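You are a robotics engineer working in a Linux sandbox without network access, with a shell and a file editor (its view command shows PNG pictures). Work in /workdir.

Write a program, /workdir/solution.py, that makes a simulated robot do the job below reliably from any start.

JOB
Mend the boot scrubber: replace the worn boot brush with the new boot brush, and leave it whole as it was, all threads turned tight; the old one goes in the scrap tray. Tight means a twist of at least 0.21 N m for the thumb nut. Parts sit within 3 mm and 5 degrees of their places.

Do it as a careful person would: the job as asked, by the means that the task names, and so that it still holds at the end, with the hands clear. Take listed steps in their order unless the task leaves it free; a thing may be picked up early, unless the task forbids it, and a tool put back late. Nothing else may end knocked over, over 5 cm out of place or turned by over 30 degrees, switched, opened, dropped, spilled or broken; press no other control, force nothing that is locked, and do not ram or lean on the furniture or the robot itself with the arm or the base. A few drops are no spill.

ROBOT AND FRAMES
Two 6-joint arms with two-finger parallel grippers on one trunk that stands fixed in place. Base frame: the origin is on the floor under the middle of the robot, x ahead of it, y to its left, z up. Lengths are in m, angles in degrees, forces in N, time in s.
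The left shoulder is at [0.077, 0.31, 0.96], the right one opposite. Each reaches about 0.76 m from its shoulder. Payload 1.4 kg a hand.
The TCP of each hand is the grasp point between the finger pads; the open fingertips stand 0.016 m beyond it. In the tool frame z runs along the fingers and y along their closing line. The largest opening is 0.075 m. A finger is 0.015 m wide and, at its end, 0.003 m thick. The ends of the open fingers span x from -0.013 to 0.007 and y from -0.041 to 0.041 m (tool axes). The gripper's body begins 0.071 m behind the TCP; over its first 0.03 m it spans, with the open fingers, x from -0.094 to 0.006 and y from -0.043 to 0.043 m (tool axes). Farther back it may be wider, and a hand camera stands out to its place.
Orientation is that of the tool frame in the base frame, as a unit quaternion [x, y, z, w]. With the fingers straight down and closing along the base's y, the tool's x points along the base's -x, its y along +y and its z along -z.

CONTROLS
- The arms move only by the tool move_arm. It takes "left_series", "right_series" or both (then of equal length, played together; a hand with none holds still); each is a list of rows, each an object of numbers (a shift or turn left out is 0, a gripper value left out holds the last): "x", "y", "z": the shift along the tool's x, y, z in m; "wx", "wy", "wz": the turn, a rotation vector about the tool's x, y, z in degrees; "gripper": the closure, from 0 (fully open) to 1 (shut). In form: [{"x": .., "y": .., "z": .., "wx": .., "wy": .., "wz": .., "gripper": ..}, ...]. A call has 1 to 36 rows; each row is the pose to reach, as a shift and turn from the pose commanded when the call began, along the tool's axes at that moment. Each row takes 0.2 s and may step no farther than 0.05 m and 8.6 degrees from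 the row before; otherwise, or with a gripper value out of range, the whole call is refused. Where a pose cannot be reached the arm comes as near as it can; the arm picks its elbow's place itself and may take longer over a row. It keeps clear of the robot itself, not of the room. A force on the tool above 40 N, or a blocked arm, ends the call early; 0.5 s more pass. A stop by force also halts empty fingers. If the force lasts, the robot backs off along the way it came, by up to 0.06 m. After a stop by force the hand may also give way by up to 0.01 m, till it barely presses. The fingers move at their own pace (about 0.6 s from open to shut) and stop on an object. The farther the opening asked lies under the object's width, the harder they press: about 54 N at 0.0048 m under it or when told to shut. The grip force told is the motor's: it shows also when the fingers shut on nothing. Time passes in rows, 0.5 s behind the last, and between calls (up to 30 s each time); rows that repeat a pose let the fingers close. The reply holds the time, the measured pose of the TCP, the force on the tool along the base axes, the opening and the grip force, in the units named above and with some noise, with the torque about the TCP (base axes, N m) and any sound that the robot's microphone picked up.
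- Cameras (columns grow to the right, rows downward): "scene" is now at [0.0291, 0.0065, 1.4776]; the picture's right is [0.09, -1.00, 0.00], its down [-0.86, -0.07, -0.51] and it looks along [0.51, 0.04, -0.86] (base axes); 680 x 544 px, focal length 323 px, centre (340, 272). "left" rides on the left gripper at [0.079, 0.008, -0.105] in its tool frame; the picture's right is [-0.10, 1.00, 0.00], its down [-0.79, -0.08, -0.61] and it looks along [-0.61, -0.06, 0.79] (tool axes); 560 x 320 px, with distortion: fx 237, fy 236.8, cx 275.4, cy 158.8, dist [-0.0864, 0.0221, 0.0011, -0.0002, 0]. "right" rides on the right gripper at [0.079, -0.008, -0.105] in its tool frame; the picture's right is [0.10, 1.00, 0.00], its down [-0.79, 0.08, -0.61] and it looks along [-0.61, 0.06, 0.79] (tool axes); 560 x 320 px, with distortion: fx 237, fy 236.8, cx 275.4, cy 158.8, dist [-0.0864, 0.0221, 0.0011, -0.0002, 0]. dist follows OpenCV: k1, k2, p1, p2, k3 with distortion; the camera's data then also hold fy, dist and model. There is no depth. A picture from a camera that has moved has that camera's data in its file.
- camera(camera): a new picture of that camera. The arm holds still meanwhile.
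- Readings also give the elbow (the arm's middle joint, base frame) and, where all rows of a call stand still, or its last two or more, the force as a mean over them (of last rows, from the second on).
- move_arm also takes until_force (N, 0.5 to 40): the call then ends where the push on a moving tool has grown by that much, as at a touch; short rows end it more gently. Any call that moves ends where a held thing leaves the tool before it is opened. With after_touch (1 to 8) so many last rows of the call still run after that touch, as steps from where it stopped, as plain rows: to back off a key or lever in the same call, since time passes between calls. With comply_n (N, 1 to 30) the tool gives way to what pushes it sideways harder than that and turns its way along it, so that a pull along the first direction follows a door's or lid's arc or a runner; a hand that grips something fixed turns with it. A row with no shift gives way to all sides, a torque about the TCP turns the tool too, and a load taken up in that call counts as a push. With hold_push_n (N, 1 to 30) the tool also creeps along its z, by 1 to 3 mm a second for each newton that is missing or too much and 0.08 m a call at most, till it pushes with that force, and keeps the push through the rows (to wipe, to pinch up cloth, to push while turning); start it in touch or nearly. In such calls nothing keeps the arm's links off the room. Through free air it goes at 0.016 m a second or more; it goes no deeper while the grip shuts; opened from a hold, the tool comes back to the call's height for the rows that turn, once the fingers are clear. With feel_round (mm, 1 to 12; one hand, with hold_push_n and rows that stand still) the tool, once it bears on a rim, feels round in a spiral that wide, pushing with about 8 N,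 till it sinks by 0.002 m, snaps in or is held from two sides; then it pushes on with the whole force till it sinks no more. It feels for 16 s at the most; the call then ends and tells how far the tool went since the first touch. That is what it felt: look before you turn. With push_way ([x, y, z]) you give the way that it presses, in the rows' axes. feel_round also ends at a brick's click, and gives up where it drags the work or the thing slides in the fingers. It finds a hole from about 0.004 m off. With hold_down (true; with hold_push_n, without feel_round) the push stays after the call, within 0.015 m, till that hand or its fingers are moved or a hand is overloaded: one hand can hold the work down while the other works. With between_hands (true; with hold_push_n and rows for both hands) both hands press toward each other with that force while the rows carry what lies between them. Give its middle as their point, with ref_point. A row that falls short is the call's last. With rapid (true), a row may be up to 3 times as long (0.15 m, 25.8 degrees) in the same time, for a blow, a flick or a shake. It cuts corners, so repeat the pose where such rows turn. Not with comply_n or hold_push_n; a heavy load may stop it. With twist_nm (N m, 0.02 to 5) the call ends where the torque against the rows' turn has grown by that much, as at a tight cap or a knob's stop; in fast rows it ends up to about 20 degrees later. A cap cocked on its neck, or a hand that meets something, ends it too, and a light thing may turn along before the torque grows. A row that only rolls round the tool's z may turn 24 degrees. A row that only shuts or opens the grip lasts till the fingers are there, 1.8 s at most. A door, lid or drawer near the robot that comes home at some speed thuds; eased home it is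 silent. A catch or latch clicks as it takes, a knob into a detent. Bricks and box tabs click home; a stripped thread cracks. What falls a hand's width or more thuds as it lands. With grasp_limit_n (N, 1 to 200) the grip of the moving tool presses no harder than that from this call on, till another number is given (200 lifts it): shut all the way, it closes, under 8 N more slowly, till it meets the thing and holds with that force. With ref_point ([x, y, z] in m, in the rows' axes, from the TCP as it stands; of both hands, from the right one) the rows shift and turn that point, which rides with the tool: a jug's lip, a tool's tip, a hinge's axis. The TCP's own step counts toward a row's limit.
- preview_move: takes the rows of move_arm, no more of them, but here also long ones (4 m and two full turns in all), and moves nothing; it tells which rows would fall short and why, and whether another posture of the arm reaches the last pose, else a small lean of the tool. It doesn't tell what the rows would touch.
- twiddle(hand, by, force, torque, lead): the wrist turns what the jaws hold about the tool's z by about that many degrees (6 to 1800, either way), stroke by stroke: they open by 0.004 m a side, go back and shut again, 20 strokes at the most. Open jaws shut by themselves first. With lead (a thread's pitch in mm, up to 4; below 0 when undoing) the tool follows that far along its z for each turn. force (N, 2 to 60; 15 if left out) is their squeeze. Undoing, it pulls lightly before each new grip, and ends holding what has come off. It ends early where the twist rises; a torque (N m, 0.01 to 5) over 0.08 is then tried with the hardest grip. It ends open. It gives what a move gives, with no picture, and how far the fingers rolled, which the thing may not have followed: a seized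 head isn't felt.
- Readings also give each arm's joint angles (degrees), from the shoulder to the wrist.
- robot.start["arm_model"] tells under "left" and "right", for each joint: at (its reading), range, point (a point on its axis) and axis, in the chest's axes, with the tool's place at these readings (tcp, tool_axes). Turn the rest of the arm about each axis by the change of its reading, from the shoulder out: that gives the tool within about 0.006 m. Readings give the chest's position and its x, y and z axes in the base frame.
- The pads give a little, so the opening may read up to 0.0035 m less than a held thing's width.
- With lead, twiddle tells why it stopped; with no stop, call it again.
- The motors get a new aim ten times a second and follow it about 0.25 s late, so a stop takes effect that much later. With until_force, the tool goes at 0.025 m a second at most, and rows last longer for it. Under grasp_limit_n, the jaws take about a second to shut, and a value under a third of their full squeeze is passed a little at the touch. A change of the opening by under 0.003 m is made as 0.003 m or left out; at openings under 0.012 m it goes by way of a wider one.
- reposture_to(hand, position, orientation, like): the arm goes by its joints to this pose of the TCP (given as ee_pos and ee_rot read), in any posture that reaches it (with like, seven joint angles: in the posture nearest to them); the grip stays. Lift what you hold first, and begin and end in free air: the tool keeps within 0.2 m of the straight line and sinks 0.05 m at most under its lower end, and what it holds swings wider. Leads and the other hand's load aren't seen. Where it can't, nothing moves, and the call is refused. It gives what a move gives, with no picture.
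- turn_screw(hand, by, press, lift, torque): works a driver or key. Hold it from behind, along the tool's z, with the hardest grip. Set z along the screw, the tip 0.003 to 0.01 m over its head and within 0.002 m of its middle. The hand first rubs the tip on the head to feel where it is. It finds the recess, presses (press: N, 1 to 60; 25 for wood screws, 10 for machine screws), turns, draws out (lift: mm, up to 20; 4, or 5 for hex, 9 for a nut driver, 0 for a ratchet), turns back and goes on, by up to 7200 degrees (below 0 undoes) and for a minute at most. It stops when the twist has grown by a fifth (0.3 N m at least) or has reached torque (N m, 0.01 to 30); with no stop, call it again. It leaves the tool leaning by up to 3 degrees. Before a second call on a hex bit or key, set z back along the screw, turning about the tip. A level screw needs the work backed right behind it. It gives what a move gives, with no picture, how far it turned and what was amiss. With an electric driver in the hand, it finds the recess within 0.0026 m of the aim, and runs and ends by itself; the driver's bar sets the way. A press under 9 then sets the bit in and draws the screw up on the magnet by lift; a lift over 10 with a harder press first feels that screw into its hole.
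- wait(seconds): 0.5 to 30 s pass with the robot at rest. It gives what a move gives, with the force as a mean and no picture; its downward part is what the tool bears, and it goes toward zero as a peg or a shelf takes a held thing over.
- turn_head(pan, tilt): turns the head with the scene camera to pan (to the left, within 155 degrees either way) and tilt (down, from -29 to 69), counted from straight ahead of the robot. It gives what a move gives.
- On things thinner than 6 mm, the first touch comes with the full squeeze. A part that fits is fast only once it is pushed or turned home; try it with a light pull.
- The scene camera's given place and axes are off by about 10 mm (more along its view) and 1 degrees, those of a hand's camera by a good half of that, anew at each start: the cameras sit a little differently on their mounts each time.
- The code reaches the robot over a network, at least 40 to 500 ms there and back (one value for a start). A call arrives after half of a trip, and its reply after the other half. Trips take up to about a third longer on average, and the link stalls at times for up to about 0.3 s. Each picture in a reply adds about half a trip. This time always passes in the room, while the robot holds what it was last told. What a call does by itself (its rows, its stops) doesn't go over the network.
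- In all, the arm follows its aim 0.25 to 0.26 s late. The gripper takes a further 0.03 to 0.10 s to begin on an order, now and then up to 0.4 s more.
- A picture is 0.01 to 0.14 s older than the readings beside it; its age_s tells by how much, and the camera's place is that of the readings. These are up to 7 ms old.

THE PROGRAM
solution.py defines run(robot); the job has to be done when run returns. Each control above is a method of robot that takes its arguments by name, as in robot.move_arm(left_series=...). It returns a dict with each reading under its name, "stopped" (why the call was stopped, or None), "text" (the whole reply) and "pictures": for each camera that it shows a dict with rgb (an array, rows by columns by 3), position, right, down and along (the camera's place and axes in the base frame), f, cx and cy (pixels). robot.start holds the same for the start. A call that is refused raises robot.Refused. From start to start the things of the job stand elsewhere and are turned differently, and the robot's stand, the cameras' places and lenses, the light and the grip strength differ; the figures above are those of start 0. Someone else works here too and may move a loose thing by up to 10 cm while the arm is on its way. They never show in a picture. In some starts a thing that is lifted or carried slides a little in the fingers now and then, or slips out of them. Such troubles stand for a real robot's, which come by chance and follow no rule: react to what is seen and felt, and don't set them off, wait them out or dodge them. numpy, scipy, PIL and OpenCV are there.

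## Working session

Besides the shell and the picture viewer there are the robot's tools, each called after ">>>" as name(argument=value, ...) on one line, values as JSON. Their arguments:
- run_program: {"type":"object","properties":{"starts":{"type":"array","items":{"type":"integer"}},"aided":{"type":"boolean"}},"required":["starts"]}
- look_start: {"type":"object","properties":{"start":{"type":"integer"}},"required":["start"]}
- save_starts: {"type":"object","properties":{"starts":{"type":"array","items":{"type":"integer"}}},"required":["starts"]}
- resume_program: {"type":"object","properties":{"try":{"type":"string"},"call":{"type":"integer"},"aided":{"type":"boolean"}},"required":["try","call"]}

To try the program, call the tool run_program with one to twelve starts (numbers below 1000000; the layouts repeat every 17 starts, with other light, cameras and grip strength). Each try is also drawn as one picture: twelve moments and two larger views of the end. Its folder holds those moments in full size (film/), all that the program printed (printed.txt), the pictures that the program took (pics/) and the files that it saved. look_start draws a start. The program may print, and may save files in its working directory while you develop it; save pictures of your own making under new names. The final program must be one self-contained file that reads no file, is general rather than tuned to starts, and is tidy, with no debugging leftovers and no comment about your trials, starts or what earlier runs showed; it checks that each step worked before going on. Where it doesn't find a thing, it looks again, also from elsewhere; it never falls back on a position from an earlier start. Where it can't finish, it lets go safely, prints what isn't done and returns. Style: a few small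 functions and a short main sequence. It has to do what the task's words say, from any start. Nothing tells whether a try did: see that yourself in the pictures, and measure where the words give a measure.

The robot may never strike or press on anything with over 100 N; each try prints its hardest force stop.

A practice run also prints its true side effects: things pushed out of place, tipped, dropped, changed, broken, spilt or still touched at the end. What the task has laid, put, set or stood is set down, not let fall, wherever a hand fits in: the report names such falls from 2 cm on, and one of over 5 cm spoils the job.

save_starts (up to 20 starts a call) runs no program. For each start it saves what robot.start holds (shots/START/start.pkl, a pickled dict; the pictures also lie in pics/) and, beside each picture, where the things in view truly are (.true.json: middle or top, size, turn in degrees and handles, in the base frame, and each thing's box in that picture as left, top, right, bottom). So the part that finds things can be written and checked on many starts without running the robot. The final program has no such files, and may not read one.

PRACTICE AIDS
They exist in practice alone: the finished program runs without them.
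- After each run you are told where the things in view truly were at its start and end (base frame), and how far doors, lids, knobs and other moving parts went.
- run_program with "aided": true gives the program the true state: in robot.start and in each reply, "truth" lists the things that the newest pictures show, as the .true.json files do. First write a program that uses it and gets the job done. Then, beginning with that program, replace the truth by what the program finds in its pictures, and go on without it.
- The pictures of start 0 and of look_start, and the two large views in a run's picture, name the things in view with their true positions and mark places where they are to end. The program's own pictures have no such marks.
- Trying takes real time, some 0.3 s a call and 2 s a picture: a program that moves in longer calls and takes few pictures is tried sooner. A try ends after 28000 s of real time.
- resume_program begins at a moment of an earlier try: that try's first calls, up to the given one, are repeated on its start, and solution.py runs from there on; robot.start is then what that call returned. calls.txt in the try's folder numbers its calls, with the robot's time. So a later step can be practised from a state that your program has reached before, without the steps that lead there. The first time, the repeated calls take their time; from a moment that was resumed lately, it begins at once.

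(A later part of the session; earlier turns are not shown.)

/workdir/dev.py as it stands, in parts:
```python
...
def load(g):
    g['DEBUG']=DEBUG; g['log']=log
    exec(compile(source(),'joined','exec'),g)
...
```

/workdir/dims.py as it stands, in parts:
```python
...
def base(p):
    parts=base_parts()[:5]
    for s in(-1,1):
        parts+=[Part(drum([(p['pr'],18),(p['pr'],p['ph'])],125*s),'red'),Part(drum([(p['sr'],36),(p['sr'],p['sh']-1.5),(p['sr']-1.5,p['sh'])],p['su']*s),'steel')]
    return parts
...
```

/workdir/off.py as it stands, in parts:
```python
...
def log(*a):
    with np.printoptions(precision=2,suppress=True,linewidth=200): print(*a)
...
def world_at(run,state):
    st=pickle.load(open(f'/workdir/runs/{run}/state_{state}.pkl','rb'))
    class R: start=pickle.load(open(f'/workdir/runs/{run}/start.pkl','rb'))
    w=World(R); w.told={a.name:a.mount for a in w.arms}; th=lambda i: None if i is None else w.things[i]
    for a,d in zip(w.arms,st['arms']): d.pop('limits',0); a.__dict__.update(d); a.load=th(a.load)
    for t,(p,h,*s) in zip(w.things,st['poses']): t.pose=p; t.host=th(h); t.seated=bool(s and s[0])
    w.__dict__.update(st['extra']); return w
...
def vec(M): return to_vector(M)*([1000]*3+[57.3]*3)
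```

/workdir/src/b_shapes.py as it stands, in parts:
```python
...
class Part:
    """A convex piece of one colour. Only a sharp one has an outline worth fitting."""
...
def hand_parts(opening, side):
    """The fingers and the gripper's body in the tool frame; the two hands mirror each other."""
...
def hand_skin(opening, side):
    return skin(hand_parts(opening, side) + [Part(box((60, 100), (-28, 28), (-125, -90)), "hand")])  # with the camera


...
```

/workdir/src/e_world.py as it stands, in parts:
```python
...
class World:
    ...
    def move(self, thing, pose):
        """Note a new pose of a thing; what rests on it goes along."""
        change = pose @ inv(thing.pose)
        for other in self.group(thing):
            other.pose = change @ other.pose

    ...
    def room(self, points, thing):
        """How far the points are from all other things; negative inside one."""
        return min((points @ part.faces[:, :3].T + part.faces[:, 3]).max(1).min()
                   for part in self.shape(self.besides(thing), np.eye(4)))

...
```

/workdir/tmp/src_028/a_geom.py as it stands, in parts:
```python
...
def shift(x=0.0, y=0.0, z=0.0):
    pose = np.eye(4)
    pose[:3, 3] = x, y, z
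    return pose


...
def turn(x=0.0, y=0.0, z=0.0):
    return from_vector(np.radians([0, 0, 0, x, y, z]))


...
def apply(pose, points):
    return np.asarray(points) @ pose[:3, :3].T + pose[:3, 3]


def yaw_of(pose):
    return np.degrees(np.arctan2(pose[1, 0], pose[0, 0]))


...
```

```bash
cd /workdir && cat src/h_carry.py src/i_nuts.py
```

```text
# ---------------------------------------------------------------- picking up and putting down

def holds(arm, thing):
    return abs(arm.opening - thing.width) < thing.leeway


def carry(arm, *goals, **options):
    """Move the hand with its load in straight lines."""
    if not arm.line(*goals, **options) or not holds(arm, arm.load):
        raise Mishap(f"the {arm.load.name} slipped or met something")


def way_between(world, thing, start, end):
    """Poses that lift a thing over the scrubber and take it across, turning it mostly on the open side."""
    height = 0.066 if thing in world.nuts and gap(start, end)[0] < 0.1 else 0.088
    outward = gap(end, world.base.pose)[0] > gap(start, world.base.pose)[0]
    turned = [between(start, end, t * t if outward else t * (2 - t)) for t in np.linspace(0, 1, 7)]
    return [shift(*(xy - pose[:2, 3])) @ at_height(pose, BENCH + height)
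            for xy, pose in zip(np.linspace(start[:2, 3], end[:2, 3], 7), turned)]


def fits_hand(world, arm, thing, pose, margin):
    """Whether the arm reaches this tool pose and has room there to open its fingers."""
    points = apply(pose, hand_skin(thing.opening, arm.side))
    return arm.reaches(pose, margin) and world.room(points, thing) > (0.002 if margin > 0 else -0.002)


def route(world, arm, thing, starts, grasp, place, margin):
    """The easiest of the start poses and turn of the place between which the arm can carry a thing; or None."""
    def effort(start, end):
        return gap(start, end.pose)[1] + abs(arm.roll(start @ grasp)) + abs(arm.roll(end.pose @ grasp))

    ends = [end for end in map(place.turned, thing.turns) if starts and fits_hand(world, arm, thing, end.pose @ grasp, margin)]
    for start, end in sorted(product(starts, ends), key=lambda pair: effort(*pair)):
        swing = np.radians(gap(start, end.pose)[1]) * thing.size
        way = (pose @ grasp for pose in way_between(world, thing, start, end.pose))
        if swing < 0.3 and all(arm.reaches(pose, margin if margin > 0 else -10) for pose in way):
            return start, end
    return None


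def plan(world, thing, place, margins=(12, 4, 0, -4)):
    """An arm, a grasp (the tool's pose in the thing's frame) and the thing's pose to go with it; or None."""
    def effort(arm, lean, offset, margin):
        far = arm.side * (thing.pose[1, 3] + place.pose[1, 3])
        return abs(lean - 3) + 700 * abs(offset - thing.offsets[0]) + {12: 0, 4: 12, 0: 60, -4: 120}[margin] - 50 * far

    ways = product(world.arms, range(-25, 41, 5), thing.offsets, margins)
    for arm, lean, offset, margin in sorted(ways, key=lambda way: effort(*way)):
        grasp = hand_at(shift(offset, 0, thing.hold), 0, lean)
        starts = [thing.pose @ turn(z=angle) for angle in thing.turns]
        starts = [start for start in starts if fits_hand(world, arm, thing, start @ grasp, margin)]
        found = route(world, arm, thing, starts, grasp, place, margin)
        if found:
            DEBUG("plan", thing.name, arm.name, lean, offset, arm.roll(found[0] @ grasp), arm.roll(found[1].pose @ grasp))
            return arm, grasp, found[0]
    return None


def take(arm, thing):
    """Note that the shut fingers hold the thing; they have centred it and turned it square."""
    if not holds(arm, thing):
        raise Mishap(f"the fingers missed the {thing.name}")
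    grasp = inv(thing.pose) @ arm.pose
    (x, y), skew = (grasp @ PAD)[:2, 3], np.degrees(np.arctan2(grasp[0, 1], grasp[1, 1]))
    arm.load, arm.grasp = thing, shift(x) @ turn(z=skew) @ shift(-x, -y) @ grasp
    thing.host, thing.seated = None, False


def viewpoint(thing, grasp, height):
    """A tool pose over the grasp, drawn back so that the hand's camera shows the thing's near end."""
    return shift(z=height) @ thing.pose @ shift(-4 * height * thing.size) @ grasp


def pick(world, thing, place):
    """Grip a thing in a way that lets it be put in its place; returns the arm."""
    way = plan(world, thing, place)
    if not way:
        raise Mishap(f"neither arm can bring the {thing.name} to its place")
    arm, grasp, turned = way
    thing.parts, thing.pose = world.shape([thing], turned), turned
    take_turn(world, arm)
    arm.grip(thing.opening)
    arm.travel(aloft(arm, viewpoint(thing, grasp, 0.1)))
    least = max(0.45, 0.78 - 0.15 * thing.mishaps)
    if not look(world, arm, thing, ROUGHLY, 24, least):
        raise Mishap(f"the {thing.name} is not where it was")
    arm.line(viewpoint(thing, grasp, 0.035))
    if not look(world, arm, thing, CLOSELY, 12, least):
        raise Mishap(f"the {thing.name} has moved")
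    arm.settle(shift(z=0.014) @ thing.pose @ grasp, 0.0015)
    arm.line(thing.pose @ grasp, speed=0.03, touching=True)
    while arm.grip(0) > thing.width + 0.008 and gap(arm.pose, thing.pose @ grasp)[0] < 0.006:  # shut on a rim under it
        arm.grip(thing.opening)
        arm.settle(shift(z=0.004) @ arm.pose, 0.0015)
    take(arm, thing)
    return arm


def circle(arm, goal, radius):
    """Press toward goal while going round it, rocking a little about the upright."""
    angles = np.linspace(0, 4 * np.pi, 17)
    sizes = radius * np.minimum(1, 1.7 * np.sin(angles / 4))
    carry(arm, *[shift(*(goal[:3, 3] + [r * np.cos(a), r * np.sin(a), 0])) @ turn(z=300 * r * np.sin(1.5 * a))
                 @ shift(*-goal[:3, 3]) @ goal for a, r in zip(angles, sizes)], touching=True)


def lower(arm, goal):
    """Go down through goal till the load is held up and pressed on lightly; returns how far above goal that is."""
    aim = left = arm.pose[2, 3] - goal[2, 3]
    while left - aim < 0.007:
        aim -= 0.005
        carry(arm, shift(z=aim) @ goal, shift(z=aim) @ goal, speed=0.03, touching=True)
        left = arm.pose[2, 3] - goal[2, 3]
        DEBUG("lower", round(aim * 1000, 1), (arm.pose[:3, 3] - goal[:3, 3]) * 1000)
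    return left


def look_at_load(world, arm, view):
    """Correct the grasp by how the load lies in the fingers."""
    if any(world.fit(view, arm.load, IN_HAND, reach) for reach in (12, 30)):
        arm.grasp = inv(arm.load.pose) @ arm.pose


def line_up(world, arm, place, height):
    """Hold the load so high over its place, by a picture that shows both."""
    arm.settle(shift(z=height) @ place.pose @ arm.grasp, 0.0015)
    view = arm.snap()
    if place.host:
        world.fit(view, place.host, CLOSELY, 8)
    look_at_load(world, arm, view)


def way_on(world, arm, place):
    """The turn of the place to which the arm can take its load; or None."""
    routes = (route(world, arm, arm.load, [arm.pose @ inv(arm.grasp)], arm.grasp, place, margin) for margin in (4, 0, -6))
    return next((found[1] for found in routes if found), None)


def carry_over(world, arm, place):
    """Lift the load and carry it over its place; returns that place, turned to suit the arm."""
    thing = arm.load
    carry(arm, way_between(world, thing, arm.pose @ inv(arm.grasp), place.pose)[0] @ arm.grasp, speed=0.04)
    look_at_load(world, arm, arm.snap())
    for _ in range(3):
        place = way_on(world, arm, place)
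        if not place:
            raise Mishap(f"the {thing.name} is held awkwardly")
        way = way_between(world, thing, arm.pose @ inv(arm.grasp), place.pose)
        carry(arm, *[pose @ arm.grasp for pose in way], speed=min(0.16, 0.05 + gap(way[0], way[-1])[0] / 3))
        view, host, before = arm.snap(), place.host, place.pose
        if host and not (world.fit(view, host, ROUGHLY, 20) or world.search(view, host, host.pose, 0.13)):
            break
        if gap(before, place.pose)[0] < 0.02:
            return place
    raise Mishap(f"the place of the {thing.name} is not to be seen")


def release(arm):
    arm.relax()
    arm.grip(arm.load.opening)
    arm.load = None
    rise(arm)


def insert(world, arm, place):
    """Work the load into a snug place, circling ever wider where it is held up."""
    for _ in range(4):
        for height in (0.016, 0.005):
            line_up(world, arm, place, place.depth + height)
        goal = place.pose @ arm.grasp
        arm.settle(shift(z=place.depth + 0.004) @ goal)
        DEBUG("aligned", (arm.pose[:3, 3] - goal[:3, 3]) * 1000)
        for radius in arm.load.width * np.array([0.1, 0.1, 0.13, 0.16]):
            left = lower(arm, goal)
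            circle(arm, shift(z=left - 0.006) @ goal, radius)
            DEBUG("circled", (arm.pose[:3, 3] - goal[:3, 3]) * 1000)
            if left < 0.0045:
                return
        carry(arm, shift(z=place.depth + 0.012) @ goal, speed=0.04)
    raise Mishap(f"the {arm.load.name} does not go into its place")


def put(world, arm, place):
    """Set the load down in its place and see that it lies there."""
    thing, place = arm.load, carry_over(world, arm, place)
    if place.snug:
        insert(world, arm, place)
    else:
        line_up(world, arm, place, place.depth + 0.016)
        lower(arm, place.pose @ arm.grasp)
    release(arm)
    thing.pose, thing.host = place.pose, place.host
    arm.travel(aloft(arm, viewpoint(thing, arm.grasp, 0.1)))
    seen = look(world, arm, thing, ROUGHLY, 12)
    astray = norm(apply(thing.pose, thing.skin) - apply(place.pose, thing.skin), axis=1).max()
    DEBUG("put", thing.name, seen, round(astray * 1000, 1))
    if not seen or astray > (0.005 + place.depth / 4 if place.snug else 0.025):
        raise Mishap(f"the {thing.name} does not lie in its place")
    if place.snug:
        thing.pose, thing.seated = place.pose, True


def let_go(arm):
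    """Lower what the hand may hold onto whatever is under it, and rise."""
    if arm.load:
        with suppress(Mishap):
            lower(arm, arm.pose)
        release(arm)
    elif arm.closure > 0.9:
        arm.grip(FULL_OPENING)
    rise(arm)


def empty_hand(world, arm):
    """After a mishap: put what the hand still holds on a free part of the bench."""
    if arm.load:
        arm.grip(0)
        arm.load.pose = arm.pose @ inv(arm.grasp)
    if arm.load and holds(arm, arm.load):
        place = next((place for place in free_places(world, arm.load) if way_on(world, arm, place)), None)
        if place:
            put(world, arm, place)
    let_go(arm)


def persist(action, world, thing, host):
    """Do something with a thing on its way to a host; after any mishap, find both and begin again."""
    for thing.mishaps in range(10):
        try:
            if thing.mishaps:
                for arm in world.arms:
                    empty_hand(world, arm)
                find(world, host or world.base)
                if not thing.seated or thing.mishaps > 2:
                    thing.host, thing.seated = None, False
                    (set_upright if thing in world.nuts else find)(world, thing)
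            return action(world, thing)
        except Mishap as mishap:
            print(f"Trying again: {mishap}.")
            DEBUG("MISHAP", mishap)
    raise Failed(f"the {thing.name} is not in its place")


def bring(world, thing, place):
    def move(*_):
        put(world, next((arm for arm in world.arms if arm.load is thing), None) or pick(world, thing, place), place)

    persist(move, world, thing, place.host)


def set_aside(world, thing):
    map_bench(world)
    ways = product((4, 0, -4), free_places(world, thing))
    place = next((place for margin, place in ways if plan(world, thing, place, [margin])), None)
    if not place:
        raise Failed(f"there is no room for the {thing.name}")
    DEBUG("aside", place.pose[:3, 3], yaw_of(place.pose))
    bring(world, thing, place)


# ---------------------------------------------------------------- the thumb nuts

TIGHT = 0.65  # N m as read; the joints' friction makes up to 0.25 of it


def undone(world, nut):
    """The share of the thread that lies under the nut."""
    return (inv(world.base.pose @ world.seats[nut]) @ nut.pose)[2, 3] / THREAD_LENGTH


def on_stud(world, nut):
    return gap(world.base.pose @ world.seats[nut], nut.pose)[0] < THREAD_LENGTH + 0.008


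def on_nut(nut, yaw, lean, lift=0.0):
    return hand_at(nut.pose @ shift(z=nut.hold + lift), yaw, lean)


def plan_strokes(world, nut):
    """The arm and lean that give a wide stroke about the nut, and that stroke's yaws, anticlockwise."""
    ways = []
    for arm, lean in product(world.arms, range(0, 31, 5)):
        run = []
        for yaw in arm.bearing(nut.pose) + np.linspace(-100, 100, 13):
            run = run + [yaw] if arm.slack(on_nut(nut, yaw, lean), on_nut(nut, yaw, lean, 0.04)) > 3 else []
            if len(run) > 3:
                ways.append((2.5 * len(run) - lean + 100 * arm.side * nut.pose[1, 3], arm, lean, run))
    if not ways:
        raise Failed(f"the {nut.name} is out of reach")
    return max(ways, key=lambda way: way[0])[1:]


def strokes(world, nut, way):
    """Grip the nut time and again at the start of a stroke (way 1 undoes); yields the arm and the stroke's poses."""
    arm, lean, yaws = plan_strokes(world, nut)
    DEBUG("strokes", arm.name, lean, yaws[0] - arm.bearing(nut.pose), yaws[-1] - arm.bearing(nut.pose))
    yaws, lead, nut.host = yaws[::way], np.ptp(yaws) / 360 * PITCH, world.base
    take_turn(world, arm)
    arm.grip(nut.opening)
    arm.travel(aloft(arm, on_nut(nut, yaws[0], lean)))
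    for spread, reach, lift in ((ROUGHLY, 24, 0.03), (CLOSELY, 10, 0.014)):
        if not world.fit(arm.snap(), world.base, spread, reach):
            raise Mishap("the scrubber is not where it was")
        arm.line(on_nut(nut, yaws[0], lean, lift))
    for _ in range(int(1.7 * THREAD_LENGTH / lead)):
        arm.settle(on_nut(nut, yaws[0], lean), 0.002)
        arm.grip(0)
        if not holds(arm, nut):
            raise Mishap(f"the fingers missed the {nut.name}")
        height = np.clip(undone(world, nut) * THREAD_LENGTH + way * lead, 0, THREAD_LENGTH)
        nut.pose = world.base.pose @ world.seats[nut] @ shift(z=height)
        yield arm, [on_nut(nut, yaw, lean, 0.004 * way) for yaw in yaws]
        arm.grip(nut.opening)
        arm.play(arm.postures([on_nut(nut, yaw, lean) for yaw in yaws[::-1]]), rapid=True)
    rise(arm)


def unscrew(world, nut):
    """Turn the nut till it follows a light pull; the hand keeps hold of it."""
    if not on_stud(world, nut):
        return None
    for arm, poses in strokes(world, nut, 1):
        gripped = arm.pose[2, 3]
        arm.play(arm.postures(poses[1:]), touching=True, rapid=True)
        if undone(world, nut) > 0.8:
            arm.line(at_height(poses[-1], gripped + 0.012), touching=True)
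            risen = arm.pose[2, 3] - gripped
            DEBUG("pull", risen * 1000)
            if risen > 0.0055:
                nut.pose = shift(*nut.pose[:3, 3]) @ shift(z=risen) @ turn(z=yaw_of(arm.pose @ DOWN))
                return take(arm, nut)
            arm.line(poses[-1], touching=True)
    raise Failed(f"the {nut.name} does not come off")


def wind_up(arm, poses):
    """Turn on in small steps along the stroke for as long as the nut resists; True once it is tight."""
    steps = [between(a, b, t) for a, b in zip(poses, poses[1:]) for t in (0.25, 0.5, 0.75, 1)]
    ahead = [pose for pose in steps if arm.roll(pose) < arm.roll(arm.pose) - 2]
    for pose in ahead[:14]:
        if arm.twist > TIGHT:
            break
        arm.play(arm.postures([pose]), touching=True)
    return arm.twist > TIGHT


def tighten(world, nut):
    """Run the nut down, slowly toward the end, and turn it tight. False if it binds early or never does."""
    if not on_stud(world, nut):
        return False
    for arm, poses in strokes(world, nut, -1):
        if undone(world, nut) < 0.15:
            whole = arm.line(*poses[1:], touching=True, twist_nm=0.35)
        else:
            whole = arm.play(arm.postures(poses[1:]), touching=True, rapid=True, twist_nm=0.35)
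        if (not whole or arm.twist > 0.4) and wind_up(arm, poses):
            DEBUG("tight", undone(world, nut), arm.twist)
            arm.relax()
            arm.grip(nut.opening)
            rise(arm)
            return undone(world, nut) < 0.25
    return False
```

```bash
cd /workdir && cat src/j_fallen.py src/z_main.py; cat solution.py | head -80; cat merge.py res.sh
```

```text
# ---------------------------------------------------------------- a nut that has fallen

SIDES = (50, -50, 0)  # the hand's rolls for looking at one spot from three sides
# the tilts and yaws at which a nut can rest: upright, on its head, on hub and rim, on its rim
LIES = [(0, 0), (180, 0), *product((47, 90), range(0, 360, 30))]


def nut_spots(world, nut, middle):
    """Poses near middle at which the nut can lie and most pictures show one, the clearest first."""
    views, found = [hand_view(world, middle, CRUISE + 0.05, roll) for roll in SIDES], []
    for view in views:
        view.black_out(world.shape([other for other in (world.new, *world.nuts) if other is not nut], view.pose))
    for height in (0, PLATE_TOP, NUT_SEAT, NUT_SEAT + THREAD_LENGTH):
        plane = shift(*middle[:2, 3], BENCH + height)
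        maps = np.array([brass_map(view, plane @ shift(z=0.014), 70) for view in views])
        score = 0.7 * np.median(maps, 0) + 0.3 * maps.mean(0)
        for cell in np.argwhere((score == cv2.dilate(score, np.ones((9, 9)))) & (score > 0.3)):
            found.append((score[tuple(cell)], plane @ shift(*(cell[::-1] - 70) * CELL)))
    DEBUG("spots", *[(round(float(s), 2), (p[:3, 3] * 1000).round().tolist()) for s, p in sorted(found, key=lambda f: -f[0]) if world.may_lie(nut, p, 0.008)][:4])
    return [pose for _, pose in sorted(found, key=lambda f: -f[0]) if world.may_lie(nut, pose, 0.008)]


def examine(world, nut, spot):
    """Look closely at a spot and note how the nut lies there. False if it doesn't."""
    views, fits = [hand_view(world, spot, CRUISE, roll) for roll in SIDES], []
    for tilt, yaw in LIES:
        nut.tip(tilt)
        poses, shares = zip(*[world.match(view, nut, spot @ turn(z=yaw), (15, 15, 1, 2, 2, 12), 12) for view in views])
        fits.append((np.mean(shares), tilt, level(poses[np.argmax(shares)])))
    share, tilt, pose = max(fits, key=lambda fit: fit[0])
    DEBUG("lies", [(round(float(f[0]), 2), f[1], round(yaw_of(f[2]))) for f in sorted(fits, key=lambda f: -f[0])[:5]], pose[:3, 3] * 1000)
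    if share > 0.5:
        nut.tip(tilt)
        nut.pose = pose
    return share > 0.5


def find_nut(world, nut):
    """Search where the nut was lost, and then along the front of the scrubber."""
    for middle in [nut.pose] + [world.base.pose @ shift(x, -0.1) for x in (-0.15, 0.15, -0.35, 0.35)]:
        if any(examine(world, nut, spot) for spot in nut_spots(world, nut, middle)[:2]):
            return
    raise Failed(f"the {nut.name} is nowhere to be seen")


def plan_swing(world, nut, pose, tilt):
    """An arm, a yaw and two leans between which the hand, over bare bench, turns a nut toward upright; or None."""
    arms = sorted(world.arms, key=lambda arm: -arm.side * pose[1, 3])
    angles = range(0, 180, 30) if tilt == 180 else [0]
    spans = [(-38, 38)] if tilt == 180 else [(-24, 24), (-10, 35), (-35, 10), (5, 35), (-35, -5)]
    for span, arm, angle, way in product(spans, arms, angles, (1, -1)):
        yaw, leans = yaw_of(pose) + angle + 90 - 90 * way, span[::way]
        hands = [hand_at(pose @ shift(z=nut.hold), yaw, lean) for lean in leans]
        points = np.vstack([apply(hand, hand_skin(nut.opening, arm.side)) for hand in hands])
        low = points[points[:, 2] < BENCH + 0.05]
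        if all(fits_hand(world, arm, nut, hand, 4) for hand in hands) and is_clear(world, low):
            return arm, yaw, *leans
    return None


def swing(world, nut, arm, yaw, first, last):
    """Grip the nut with the hand at one lean, and set it down again at another."""
    take_turn(world, arm)
    arm.grip(nut.opening)
    arm.travel(aloft(arm, on_nut(nut, yaw, 0)))
    for lean in (0, first):
        arm.line(on_nut(nut, yaw, lean, 0.04))
        if not look(world, arm, nut, RESTING, 16, 0.3):
            raise Mishap(f"the {nut.name} is not where it was")
    arm.settle(on_nut(nut, yaw, first, 0.018), 0.0015)
    arm.line(on_nut(nut, yaw, first), speed=0.03, touching=True)
    arm.grip(0)
    take(arm, nut)
    carry(arm, on_nut(nut, yaw, first, 0.018), on_nut(nut, yaw, last, 0.018))
    lower(arm, on_nut(nut, yaw, last))
    release(arm)


def fetch(world, nut):
    """Take the nut, as it lies, to a part of the bench where the hand can swing."""
    for place in (place for least in (0.075, 0.05, 0.025) for place in free_places(world, nut, least)):
        if plan_swing(world, nut, place.pose, 180) and plan(world, nut, place):
            arm = pick(world, nut, place)
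            goal = carry_over(world, arm, place).pose @ arm.grasp
            arm.settle(shift(z=0.016) @ goal, 0.002)
            lower(arm, goal)
            release(arm)
            nut.pose = place.pose
            return
    raise Mishap(f"there is no room to right the {nut.name}")


def set_upright(world, nut):
    """Find a loose nut and right it, swing by swing."""
    for _ in range(8):
        find_nut(world, nut)
        if nut.tilt == 0:
            return
        way = plan_swing(world, nut, nut.pose, nut.tilt)
        DEBUG("swing", nut.tilt, way and (way[0].name, way[1:]))
        if way:
            swing(world, nut, *way)
        else:
            fetch(world, nut)
    raise Mishap(f"the {nut.name} does not stand upright")


# ---------------------------------------------------------------- the job

def take_off(world, nut):
    persist(unscrew, world, nut, world.base)
    bring(world, nut, Place(world.base, shift(world.seats[nut][0, 3], -0.068, PLATE_TOP)))


def screw_on(world, nut):
    for _ in range(3):
        bring(world, nut, Place(world.base, world.seats[nut] @ shift(z=THREAD_LENGTH), 0.0095, snug=True))
        if persist(tighten, world, nut, world.base):
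            return
        persist(unscrew, world, nut, world.base)
    raise Failed(f"the {nut.name} does not go tight on the frame")


def job(world):
    base, frame, (left_nut, right_nut) = world.base, world.frame, world.nuts
    return [("find the parts", get_ready),
            ("take off the left nut", take_off, left_nut),
            ("take off the right nut", take_off, right_nut),
            ("take off the scraper frame", set_aside, frame),
            ("put the worn brush in the scrap tray", bring, world.worn, Place(world.tray, shift(z=0.004) @ turn(z=90), 0.026)),
            ("fit the new brush", bring, world.new, Place(base, shift(z=BRUSH_SEAT), 0.006, snug=True)),
            ("put the scraper frame back", bring, frame, Place(base, shift(z=FRAME_SEAT), 0.026, snug=True)),
            ("screw the left nut tight", screw_on, left_nut),
            ("screw the right nut tight", screw_on, right_nut)]


def run(robot):
    world = World(robot)
    steps = job(world)
    try:
        while steps:
            _, action, *things = steps[0]
            action(world, *things)
            steps.pop(0)
        print("The boot scrubber is mended.")
    except (Failed, robot.Refused) as reason:
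        print(f"Stopped: {reason}. Still to do: {'; '.join(step[0] for step in steps)}.")
    for arm in world.arms:
        with suppress(Failed, robot.Refused):
            let_go(arm)
            go_home(arm)
import sys,pickle,traceback; sys.path.insert(0,'/workdir')
import dev; dev.load(globals())
def run(robot):
    pickle.dump(robot.start,open('start.pkl','wb')); w=World(dev.Proxy(robot)); dev.ROBOT[0]=w.robot
    rng=np.random.default_rng(int(robot.start['left_ee_pos'][1]*1e5))
    get_ready(w); nut=w.nuts[int(rng.integers(2))]; take_off(w,nut); dev.save(w,'1')
    park=Place(w.base, shift(w.seats[nut][0, 3], -0.068, PLATE_TOP))
    for k in range(5):
        log('===== cycle',k,w.robot.n)
        try:
            arm=pick(w,nut,park); rise(arm,BENCH+0.1)
            spot=w.base.pose@shift(w.seats[nut][0,3]*rng.uniform(.95,1.1),-0.06 if k%2 else -0.13,0.075 if k%2 else .06)
            yaw=arm.bearing(spot)+rng.uniform(-40,40)
            arm.line(at_height(hand_at(spot,yaw,20),BENCH+.1),hand_at(spot,yaw,rng.uniform(32,50))@turn(x=rng.uniform(-12,12)))
            arm.grip(nut.opening); nut.pose=arm.pose@inv(arm.grasp); arm.load=None
            first=[True]
            def act(world,thing):
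                if first.pop() if first else False: raise Mishap('dropped for the test')
                put(w,pick(w,nut,park),park)
            persist(act,w,nut,w.base); log('CYCLE OK',nut.mishaps)
        except Exception as e: log('FAILED',repr(e),traceback.format_exc()[-600:]); break
    pickle.dump(dev.MOVES,open('moves.pkl','wb'))
    for a in w.arms: let_go(a); go_home(a)
"""the tidy single file: the sources without the DEBUG calls"""
import dev,re,sys
s=dev.source()
s=re.sub(r'^[ ]*(if [^\n]*: )?DEBUG\(.*\n','',s,flags=re.M)
assert 'DEBUG' not in s
open(sys.argv[1] if len(sys.argv)>1 else 'solution.py','w').write(s.rstrip()+'\n')
compile(s,'s','exec'); print(s.count('\n'),'lines; longest',max(map(len,s.split('\n'))))
#!/bin/bash
# res.sh RUN STATE [last]  -> solution.py resumes after that step; no args: whole job
if [ -z "$1" ]; then A=""; else A=",resume='/workdir/runs/$1/state_$2.pkl',first=$(($2+1)),last=${3:-99}"; grep "saved $2 " runs/$1/dbg.txt; fi
cat > solution.py <<F
import sys; sys.path.insert(0,'/workdir')
import dev; dev.load(globals())
def run(robot): dev.main(globals(),robot$A)
F
```

```bash
cd /workdir && cat dev.py off.py && ls runs | tail -8 && ls runs/030_start13 && grep -n "cycle\|MISHAP\|plan\|swing\|FAILED" runs/030_start13/dbg.txt | cut -c1-170 | tail -50
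```

```text
"""development helpers: join the sources, log to files"""
import glob,pickle,os,cv2,numpy as np
def source(): return ''.join(open(f).read() for f in sorted(glob.glob('/workdir/src/*.py')))
N=[0]; LOGF=[None]; FITS=[]
def log(*a):
    if LOGF[0] is None: LOGF[0]=open('dbg.txt','a')
    with np.printoptions(precision=2,suppress=True,linewidth=200):
        print(*a,file=LOGF[0],flush=True)
def overlay(view,uv,ok,s=2):
    im=cv2.resize(view.rgb[:,:,::-1],None,fx=s,fy=s,interpolation=cv2.INTER_CUBIC)
    for p,o in zip(uv,ok):
        cv2.circle(im,tuple((((p+0.5)*s-0.5)*16).astype(int)),16,(0,255,0) if o else (255,0,255),-1,cv2.LINE_AA,4)
    return im
MOVES=[]; SAVE=[True]; LAST=[0]
def DEBUG(kind,*a):
    if kind=='fit':
        FITS.append(a); del FITS[:-40]
        if SAVE[0]:
            N[0]+=1; os.makedirs('fits',exist_ok=True); cv2.imwrite('fits/%03d.jpg'%N[0],overlay(*a),[1,80]); LAST[0]=(N[0],len(a[2]))
    elif kind=='input':
        if SAVE[0]:
            v=a[0]; os.makedirs('fits',exist_ok=True)
            if getattr(v,'file',None) is None: v.file='fits/v%03d.png'%(N[0]+1); cv2.imwrite(v.file,v.rgb[:,:,::-1])
            pk=lambda P:[p.__dict__ for p in P]
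            pickle.dump(({k:x for k,x in v.__dict__.items() if k not in('rgb','colour','hand')},pk(a[1]),a[2],a[3],pk(a[4]),a[5]),open('fits/%03d.pkl'%(N[0]+1),'wb'))
    elif kind=='move':
        arm,opt,n=a; r=arm.reply
        MOVES.append((arm.name,arm.aim,arm.joints,n,opt,arm.load and arm.load.name,arm.closure,arm.force,r['time_s']))
        ex=[l for l in r['text'].split('\n') if not l.startswith(('left_','right_','time','chest','head','left joints','right joints'))]
        log('  t%.1f'%r['time_s'],arm.name[0],'n',n,arm.pose[:3,3]*1000,'F',arm.force,'Tz',r[arm.name+'_ft_torque'][2],'w',round(arm.opening*1000,1),'g',r[arm.name+'_grip_force'],opt or '',*ex)
    else:
        log(kind,*a,*(['fit',LAST[0]] if kind=='look' else []))
        if kind in('lies','spots'): log('    truth',[t for t in short(ROBOT[0].seen,'nut')])
        if kind in('put','MISHAP','aligned','found') and ROBOT[0]: log('    truth',ROBOT[0].n,*short(ROBOT[0].last if kind=='put' else ROBOT[0].seen,'scrubber base','boot','frame','nut','tray'))
def load(g):
    g['DEBUG']=DEBUG; g['log']=log
    exec(compile(source(),'joined','exec'),g)
class Proxy:
    """counts calls; keeps the newest truth"""
    def __init__(s,robot,n=0):
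        s.r=robot; s.n=n; s.start=robot.start; s.Refused=robot.Refused; s.truth={}; s.seen={}; s.note(robot.start)
    def note(s,rep):
        for t in rep.get('truth') or []:
            k=t['name']
            if k=='thumb nut':
                old=[kk for kk in s.truth if kk.startswith('nut')]
                near=[kk for kk in old if np.linalg.norm(np.array(s.truth[kk]['centre'])-t['centre'])<0.02]
                k=near[0] if near else 'nut%d'%len(old)
            s.truth[k]=t
        s.last=rep
        if rep.get('truth'): s.seen=rep
    def __getattr__(s,k):
        f=getattr(s.r,k)
        def g(**a):
            rep=f(**a); s.n+=1; s.note(rep); return rep
        return g
def short(rep,*keys):
    return [(t['name'][:9],*[round(c*1000) for c in t['centre']],t.get('yaw'),t.get('tilt')) for t in rep.get('truth') or [] if 'centre' in t and any(k in t['name'] for k in keys)]
def save(world,tag):
    ix=lambda t: None if t is None else world.things.index(t)
    st={'n':world.robot.n,'arms':[{k:v for k,v in a.__dict__.items() if k not in('robot','reply')}|{'load':ix(a.load)} for a in world.arms],
        'poses':[(t.pose,ix(t.host),t.seated) for t in world.things],'extra':{k:v for k,v in world.__dict__.items() if isinstance(v,(np.ndarray,float,int))}}
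    pickle.dump(st,open('state_%s.pkl'%tag,'wb')); log('== saved',tag,'call',world.robot.n)
def restore(g,robot,path):
    st=pickle.load(open(path,'rb'))
    class R: start=pickle.load(open(os.path.dirname(path)+'/start.pkl','rb'))
    pickle.dump(R.start,open('start.pkl','wb'))
    w=g['World'](R); w.robot=Proxy(robot,st['n']); th=lambda i: None if i is None else w.things[i]
    for a,d in zip(w.arms,st['arms']): d.pop('limits',0); a.__dict__.update(d); a.robot=w.robot; a.load=th(a.load)
    for t,(p,h,*s) in zip(w.things,st['poses']): t.pose=p; t.host=th(h); t.seated=s[0] if s else t is w.worn
    w.__dict__.update(st['extra']); r=w.robot.wait(seconds=.5)
    for a in w.arms: a.read(r)
    return w
def main(g,robot,resume=None,first=0,last=99):
    import traceback
    if resume: w=restore(g,robot,resume)
    else: pickle.dump(robot.start,open('start.pkl','wb')); w=g['World'](Proxy(robot))
    ROBOT[0]=w.robot
    for i,(name,f,*a) in enumerate(g['job'](w)):
        if not first<=i<=last: continue
        log('=====',i,name)
        try: f(w,*a)
        except Exception as e: log('FAILED',i,name,repr(e),traceback.format_exc()[-700:]); print('FAILED',name,e); break
        save(w,str(i))
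    else: log('ALL DONE')
    pickle.dump(MOVES,open('moves.pkl','wb'))
    for a in w.arms: g['let_go'](a); g['go_home'](a)
    w.robot.camera(camera='scene')
ROBOT=[None]
def midway(g,robot,run,state,call,t):
    """the world of a saved state, with the arms as they were commanded at time t"""
    w=restore(g,robot,f'/workdir/runs/{run}/state_{state}.pkl'); w.robot.n=call+1; ROBOT[0]=w.robot
    M=pickle.load(open(f'/workdir/runs/{run}/moves.pkl','rb'))
    for a in w.arms:
        m=[m for m in M if m[0]==a.name and m[-1]<=t+.06][-1]; a.aim,a.closure,a.load=m[1],m[6],None; a.drag=a.drag*0; a.sag=a.aim-a.joints
    return w
"""offline world from a run's saved state; arm put at a saved picture's pose"""
import sys; sys.path.insert(0,'/workdir')
import pickle,json,numpy as np,dev,cv2
dev.load(globals()); dev.SAVE[0]=False
def log(*a):
    with np.printoptions(precision=2,suppress=True,linewidth=200): print(*a)
dev.log=log
def world_at(run,state):
    st=pickle.load(open(f'/workdir/runs/{run}/state_{state}.pkl','rb'))
    class R: start=pickle.load(open(f'/workdir/runs/{run}/start.pkl','rb'))
    w=World(R); w.told={a.name:a.mount for a in w.arms}; th=lambda i: None if i is None else w.things[i]
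    for a,d in zip(w.arms,st['arms']): d.pop('limits',0); a.__dict__.update(d); a.load=th(a.load)
    for t,(p,h,*s) in zip(w.things,st['poses']): t.pose=p; t.host=th(h); t.seated=bool(s and s[0])
    w.__dict__.update(st['extra']); return w
def picture(run,n,cam):
    p=json.load(open(f'/workdir/runs/{run}/pics/{n:03d}_{cam}.json')); p['rgb']=cv2.imread(f'/workdir/runs/{run}/pics/{n:03d}_{cam}.png')[:,:,::-1].copy(); return p
def view_at(w,run,n,cam,opening):
    v=View(picture(run,n,cam)); a=w.arms[cam=='right']
    off=a.offsets; a.offsets=off*0; a.joints=a.solve(v.pose@inv(w.told[cam])); a.offsets=off; a.opening=opening
    v.pose=a.pose@a.mount; v.hand=[p.at(inv(a.mount)) for p in hand_parts(opening,a.side)]; return a,v
def fit_input(run,n):
    d,P,guess,spread,O,reach=pickle.load(open(f'/workdir/runs/{run}/fits/{n:03d}.pkl','rb'))
    v=View.__new__(View); v.__dict__.update(d); v.rgb=cv2.imread(f'/workdir/runs/{run}/'+d['file'])[:,:,::-1].copy()
    v.colour=cv2.GaussianBlur((v.rgb@OPPONENT.T).astype(np.float32),(0,0),.6)
    def mk(d): p=Part.__new__(Part); p.__dict__.update(d); return p
    return v,[mk(p) for p in P],guess,spread,[mk(p) for p in O],reach
def vec(M): return to_vector(M)*([1000]*3+[57.3]*3)
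029_start4
029_start8
030_start0
030_start13
030_start15
030_start2
030_start4
030_start8
calls.txt
dbg.txt
film
film.png
fits
moves.pkl
pics
printed.txt
solution.py
start.pkl
state_1.pkl
227:===== cycle 0 125
228:plan left nut left 5 0 3.0328493256913305 2.8868438142859247
243:MISHAP dropped for the test
338:swing 47 None
339:plan left nut left 5 0 8.861349498779134 -13.843291700997298
340:plan left nut left 5 0 8.861349498779134 -13.843291700997298
352:MISHAP the left nut slipped or met something
450:swing 180 None
451:plan left nut left 5 0 16.782500088452707 -13.843291700997298
452:plan left nut left 5 0 16.782500088452707 -13.843291700997298
461:MISHAP the fingers missed the left nut
559:swing 180 None
560:plan left nut left 5 0 16.438860128786416 -13.843291700997298
561:plan left nut left 5 0 16.438860128786416 -13.843291700997298
572:MISHAP the fingers missed the left nut
670:swing 180 None
671:plan left nut left 5 0 16.764557715660032 -13.843291700997298
672:plan left nut left 5 0 16.764557715660032 -13.843291700997298
681:MISHAP the fingers missed the left nut
777:swing 180 None
778:plan left nut left 5 0 16.189359471412274 -13.843291700997298
779:plan left nut left 5 0 16.189359471412274 -13.843291700997298
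790:MISHAP the fingers missed the left nut
888:swing 180 None
889:plan left nut left 5 0 16.225377993994016 -13.843291700997298
890:plan left nut left 5 0 16.225377993994016 -13.843291700997298
899:MISHAP the fingers missed the left nut
995:swing 180 None
996:plan left nut left 5 0 16.357121893821926 -13.843291700997298
997:plan left nut left 5 0 16.357121893821926 -13.843291700997298
1006:MISHAP the fingers missed the left nut
1102:swing 180 None
1103:plan left nut left 5 0 16.9948462576898 -13.843291700997298
1104:plan left nut left 5 0 16.9948462576898 -13.843291700997298
1113:MISHAP the fingers missed the left nut
1209:swing 180 None
1210:plan left nut left 5 0 16.68821161951334 -13.843291700997298
1211:plan left nut left 5 0 16.68821161951334 -13.843291700997298
1220:MISHAP the fingers missed the left nut
1222:FAILED Failed('the left nut is not in its place') Traceback (most recent call last):
```

```bash
cd /workdir && sed -n '338,353p;446,463p' runs/030_start13/dbg.txt | cut -c1-260; python - <<'E'
from off import *
w=world_at('030_start13','1')
print(vec(w.base.pose))
E
sed -n 1,40p runs/030_start13/printed.txt | cut -c1-200; ls runs/030_start13/film
```

```text
swing 47 None
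plan left nut left 5 0 8.861349498779134 -13.843291700997298
plan left nut left 5 0 8.861349498779134 -13.843291700997298
  t253.4 l n 1 [301.82 154.09 904.63] F [ 2.1 -0.6  0.7] Tz 0.0 w 48.6 g 0.1 
  t254.4 l n 2 [354.41 123.3  903.46] F [-5.3  2.4 -1.7] Tz -0.06 w 48.6 g 0.1 {'rapid': True}
look left nut 0.97 [ 0.52 -0.57 -0.08  0.32 -0.09 -0.68] fit (169, 38)
  t256.2 l n 5 [358.96 119.84 834.24] F [0.3 0.9 0.9] Tz 0.01 w 48.6 g 0.1 
look left nut 0.96 [-0.3  -2.12  0.09  0.16 -0.13 -0.34] fit (170, 55)
  t258.2 l n 6 [361.72 119.23 814.13] F [-0.1  1.3  1.5] Tz -0.05 w 48.6 g 0.0 
  t259.4 l n 3 [359.86 117.53 811.73] F [0.6 0.6 1.2] Tz -0.01 w 48.6 g 0.2 
  t260.6 l n 3 [359.94 117.54 813.25] F [-2.9  1.9  0.7] Tz 0.06 w 48.6 g 0.1 
  t261.7 l n 3 [361.11 118.23 810.87] F [-1.9  1.2  8.6] Tz -0.04 w 48.3 g 0.3 
  t262.9 l n 1 [356.65 102.22 817.49] F [-3.6 -0.6 13.8] Tz -0.06 w 11.2 g 59.9 
  t265.9 l n 12 [362.75 114.23 902.49] F [-0.2  0.  -2.6] Tz -0.01 w 10.5 g 60.0 
MISHAP the left nut slipped or met something
    truth 163 ('scrubber ', 511, 21, 819, -82.0, 0) ('new boot ', 498, 281, 802, -161.0, 0) ('scraper f', 511, 21, 828, -82.0, 0) ('thumb nut', 367, 112, 877, 160.0, 86) ('thumb nut', 529, -102, 828, -82.0, 0) ('worn boot', 511, 21, 818, -82.0, 0) ('scrap tra'
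look left nut 0.31 [-0.78  2.81  0.03  0.02  0.03 -8.28] fit (249, 32)
look left nut 0.41 [-5.    1.25 -0.29  0.07 -0.88  3.72] fit (250, 37)
lies [(1.0, 180, 0), (0.77, 0, -1), (0.49, 47, 29), (0.48, 90, 49), (0.48, 90, 167)] [355.97  82.33 779.96]
    truth [('thumb nut', 357, 82, 788, 117.0, 180), ('thumb nut', 529, -102, 828, -82.0, 0)]
swing 180 None
plan left nut left 5 0 16.782500088452707 -13.843291700997298
plan left nut left 5 0 16.782500088452707 -13.843291700997298
  t288.5 l n 1 [297.85 125.19 906.47] F [ 2.4 -2.3 -0.2] Tz -0.03 w 48.6 g 0.0 
  t289.5 l n 2 [345.64  85.96 905.64] F [-4.   3.  -0.8] Tz -0.05 w 48.6 g 0.0 {'rapid': True}
look left nut 1.0 [ 0.13  2.76  0.02  0.03 -0.21  0.35] fit (251, 31)
  t291.3 l n 5 [352.77  85.38 835.84] F [-0.6 -0.3  0.8] Tz 0.02 w 48.6 g 0.0 
look left nut 1.0 [ 0.32 -0.92  0.09 -0.05 -0.26 -0.02] fit (252, 40)
  t293.2 l n 6 [353.3   85.62 813.58] F [-0.1  0.1  1.3] Tz 0.0 w 48.6 g 0.0 
  t294.4 l n 3 [353.72  85.81 805.03] F [-0.5  0.8  6.7] Tz -0.03 w 48.6 g 0.0 
  t295.6 l n 1 [351.43  87.68 810.05] F [-2.4  2.4  8.4] Tz -0.04 w 16.3 g 59.7 
MISHAP the fingers missed the left nut
    truth 189 ('scrubber ', 510, 20, 819, -81.0, 0) ('new boot ', 498, 281, 802, -161.0, 0) ('scraper f', 510, 20, 828, -81.0, 0) ('thumb nut', 358, 85, 789, 116.0, 178) ('thumb nut', 529, -103, 828, -81.0, 0) ('worn boot', 510, 20, 818, -81.0, 0) ('scrap tra'
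  t296.8 l n 1 [353.66  88.5  804.06] F [-0.7  1.9  6.7] Tz -0.05 w 74.5 g 0.1 
[ 5.10612756e+02  2.36241169e+01  7.80630112e+02  3.58449126e-02
  2.36373700e-01 -8.12774245e+01]
Trying again: dropped for the test.
Trying again: the left nut slipped or met something.
Trying again: the fingers missed the left nut.
Trying again: the fingers missed the left nut.
Trying again: the fingers missed the left nut.
Trying again: the fingers missed the left nut.
Trying again: the fingers missed the left nut.
Trying again: the fingers missed the left nut.
Trying again: the fingers missed the left nut.
Trying again: the fingers missed the left nut.
00_0s.png
01_20s.png
02_55s.png
03_75s.png
04_97s.png
05_124s.png
06_165s.png
07_205s.png
08_256s.png
09_323s.png
10_423s.png
11_512s.png
```

```bash
cd /workdir && cat > tmp/cl.py <<'E'
from off import *
w=world_at('030_start13','1')
M=pickle.load(open('runs/030_start13/moves.pkl','rb'))
a=w.arms[0]; nut=w.nuts[0]; nut.host=None
def full(parts,step=.002):
    sides=[p.corners[c[[i,(i+1)%3]]] for p in parts for c in ConvexHull(p.corners).simplices for i in range(3)]
    return np.vstack([np.linspace(x,y,int(norm(x-y)/step)+2) for x,y in sides])
for m in M:
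    if m[0]=='left' and 293<m[-1]<297:
        a.joints=m[2]; P=a.pose
        for op in (0.049,0.031,0.016):
            pts=apply(P,hand_skin(op,1)); p2=apply(P,full(hand_parts(op,1)))
            log(round(m[-1],1),op,P[:3,3]*1000,round(yaw_of(P@DOWN)),round(w.room(pts,nut)*1000,1),round(w.room(p2,nut)*1000,1), len(pts),len(p2), 'lowest',round(p2[:,2].min()*1000,1))
E
python tmp/cl.py 2>&1 || PYTHONPATH=$PYTHONPATH:/workdir python tmp/cl.py
```

```text
293.2 0.049 [353.3   85.62 813.58] -19 16.0 12.4 880 5678 lowest 798.9
293.2 0.031 [353.3   85.62 813.58] -19 8.7 8.5 880 5674 lowest 798.9
293.2 0.016 [353.3   85.62 813.58] -19 3.5 2.9 880 5678 lowest 798.9
294.4 0.049 [353.72  85.81 805.03] -19 12.8 7.0 880 5678 lowest 790.4
294.4 0.031 [353.72  85.81 805.03] -19 6.8 3.9 880 5674 lowest 790.4
294.4 0.016 [353.72  85.81 805.03] -19 0.3 0.3 880 5678 lowest 790.4
295.6 0.049 [351.43  87.68 810.05] -19 15.1 10.8 880 5678 lowest 795.0
295.6 0.031 [351.43  87.68 810.05] -19 10.1 7.3 880 5674 lowest 795.1
295.6 0.016 [351.43  87.68 810.05] -19 4.0 3.7 880 5678 lowest 795.2
296.8 0.049 [353.66  88.5  804.06] -19 11.7 5.7 880 5678 lowest 789.4
296.8 0.031 [353.66  88.5  804.06] -19 7.9 2.7 880 5674 lowest 789.4
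296.8 0.016 [353.66  88.5  804.06] -19 2.7 -0.1 880 5678 lowest 789.4
```

```bash
cd /workdir && cat > tmp/cl.py <<'E'
from off import *
w=world_at('030_start13','1')
M=pickle.load(open('runs/030_start13/moves.pkl','rb'))
a=w.arms[0]; nut=w.nuts[0]; nut.host=None
w.move(w.base,shift(.510,.020,.78)@turn(z=-81.2))
def full(parts,step=.002):
    sides=[p.corners[c[[i,(i+1)%3]]] for p in parts for c in ConvexHull(p.corners).simplices for i in range(3)]
    return np.vstack([np.linspace(x,y,int(norm(x-y)/step)+2) for x,y in sides])
def big(op,x0,x1):
    f=np.array([(x,y,15) for x in (7.4,x0) for y in (0,3)]+[(x,y,-71) for x in (7.4,x1) for y in (0,24)])+[0,op*500,0]
    return [Part(f*[1,s,1],'hand') for s in (-1,1)]+[Part(box((-94,6),(-43,43),(-101,-71)),'hand')]
for m in M:
    if m[0]=='left' and (293<m[-1]<297 or 258<m[-1]<263):
        a.joints=m[2]; P=a.pose
        op={262.9:.011,295.6:.016,296.8:.0745}.get(round(m[-1],1),.049)
        out=[]
        for parts in (hand_parts(op,1),big(op,-5.3,-80),big(op,-13,-80),big(op,-13,-94)):
            p2=apply(P,full(parts)); out.append(round(w.room(p2,nut)*1000,1))
        log(round(m[-1],1),op,P[:3,3]*1000,round(yaw_of(P@DOWN)),m[7],out)
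E
PYTHONPATH=$PYTHONPATH:/workdir python tmp/cl.py; cat plantest.py
```

```text
258.2 0.049 [361.72 119.23 814.13] -23 [-0.1  1.3  1.5] [np.float64(4.1), np.float64(6.6), np.float64(4.6), np.float64(-1.7)]
259.4 0.049 [359.86 117.53 811.73] -23 [0.6 0.6 1.2] [np.float64(4.7), np.float64(6.2), np.float64(4.3), np.float64(-2.1)]
260.6 0.049 [359.94 117.54 813.25] -23 [-2.9  1.9  0.7] [np.float64(5.1), np.float64(6.4), np.float64(4.5), np.float64(-1.5)]
261.7 0.049 [361.11 118.23 810.87] -23 [-1.9  1.2  8.6] [np.float64(2.9), np.float64(4.7), np.float64(2.8), np.float64(-2.9)]
262.9 0.011 [356.65 102.22 817.49] -23 [-3.6 -0.6 13.8] [np.float64(6.2), np.float64(8.5), np.float64(6.4), np.float64(1.8)]
293.2 0.049 [353.3   85.62 813.58] -19 [-0.1  0.1  1.3] [np.float64(11.9), np.float64(13.3), np.float64(11.9), np.float64(5.6)]
294.4 0.049 [353.72  85.81 805.03] -19 [-0.5  0.8  6.7] [np.float64(6.4), np.float64(8.2), np.float64(7.0), np.float64(0.2)]
295.6 0.016 [351.43  87.68 810.05] -19 [-2.4  2.4  8.4] [np.float64(4.2), np.float64(4.6), np.float64(3.6), np.float64(-2.0)]
296.8 0.0745 [353.66  88.5  804.06] -19 [-0.7  1.9  6.7] [np.float64(9.8), np.float64(10.3), np.float64(6.4), np.float64(3.3)]
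import sys; sys.path.insert(0,'/workdir')
import pickle,glob,numpy as np,dev,cv2,mont,time
dev.load(globals()); dev.SAVE[0]=False
out=[]
def DEBUG(k,*a):
    if k in('plan',): out.append('%s %d %d %d/%d'%(a[1][0],a[2],a[3]*1000,a[4],a[5]))
for i in range(17):
    S=pickle.load(open(glob.glob('runs/01[56]_start%d/S.pkl'%(i+17))[0],'rb')); v=View(S['scene']); T={t['name']:t for t in S['truth']}
    class R: start=pickle.load(open('shots/%d/start.pkl'%i,'rb'))
    w=World(R); t0=time.time(); err=[]
    for t,k in((w.base,'scrubber base'),(w.tray,'scrap tray'),(w.new,'new boot brush')):
        pass
        w.move(t,shift(*T[k]['centre'][:2],.78)@turn(z=T[k]['yaw']))
    t1=time.time(); out.clear(); J=job(w)
    for n in w.nuts:
        a,l,y=plan_strokes(w,n); out.append('%s %d %d'%(a.name[0],l,np.ptp(y)))
        n.pose=w.base.pose@shift(w.seats[n][0,3],-.068,PLATE_TOP)
    w.frame.host=None;w.frame.pose=shift(-5)
    plan(w,w.worn,J[4][3]) or out.append('NO worn'); w.worn.pose=shift(-5);w.worn.host=None
    plan(w,w.new,J[5][3]) or out.append('NO new'); w.new.pose=J[5][3].pose
    w.frame.pose=J[6][3].pose
    w.bare=bare_bench(v,WORK_AREA,200)
    P=list(free_places(w,w.frame)); p=next((p for p in P if plan(w,w.frame,p)),None); out.append('NO frame' if not p else '%d:(%d,%d,%d)'%(P.index(p),*p.pose[:2,3]*1000,yaw_of(p.pose)))
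    for n in w.nuts: plan(w,n,Place(w.base,w.seats[n]@shift(z=.0075))) or out.append('NO nut')
    print(i,err,' | '.join(out),'%.0f %.0f'%(t1-t0,time.time()-t1))
```

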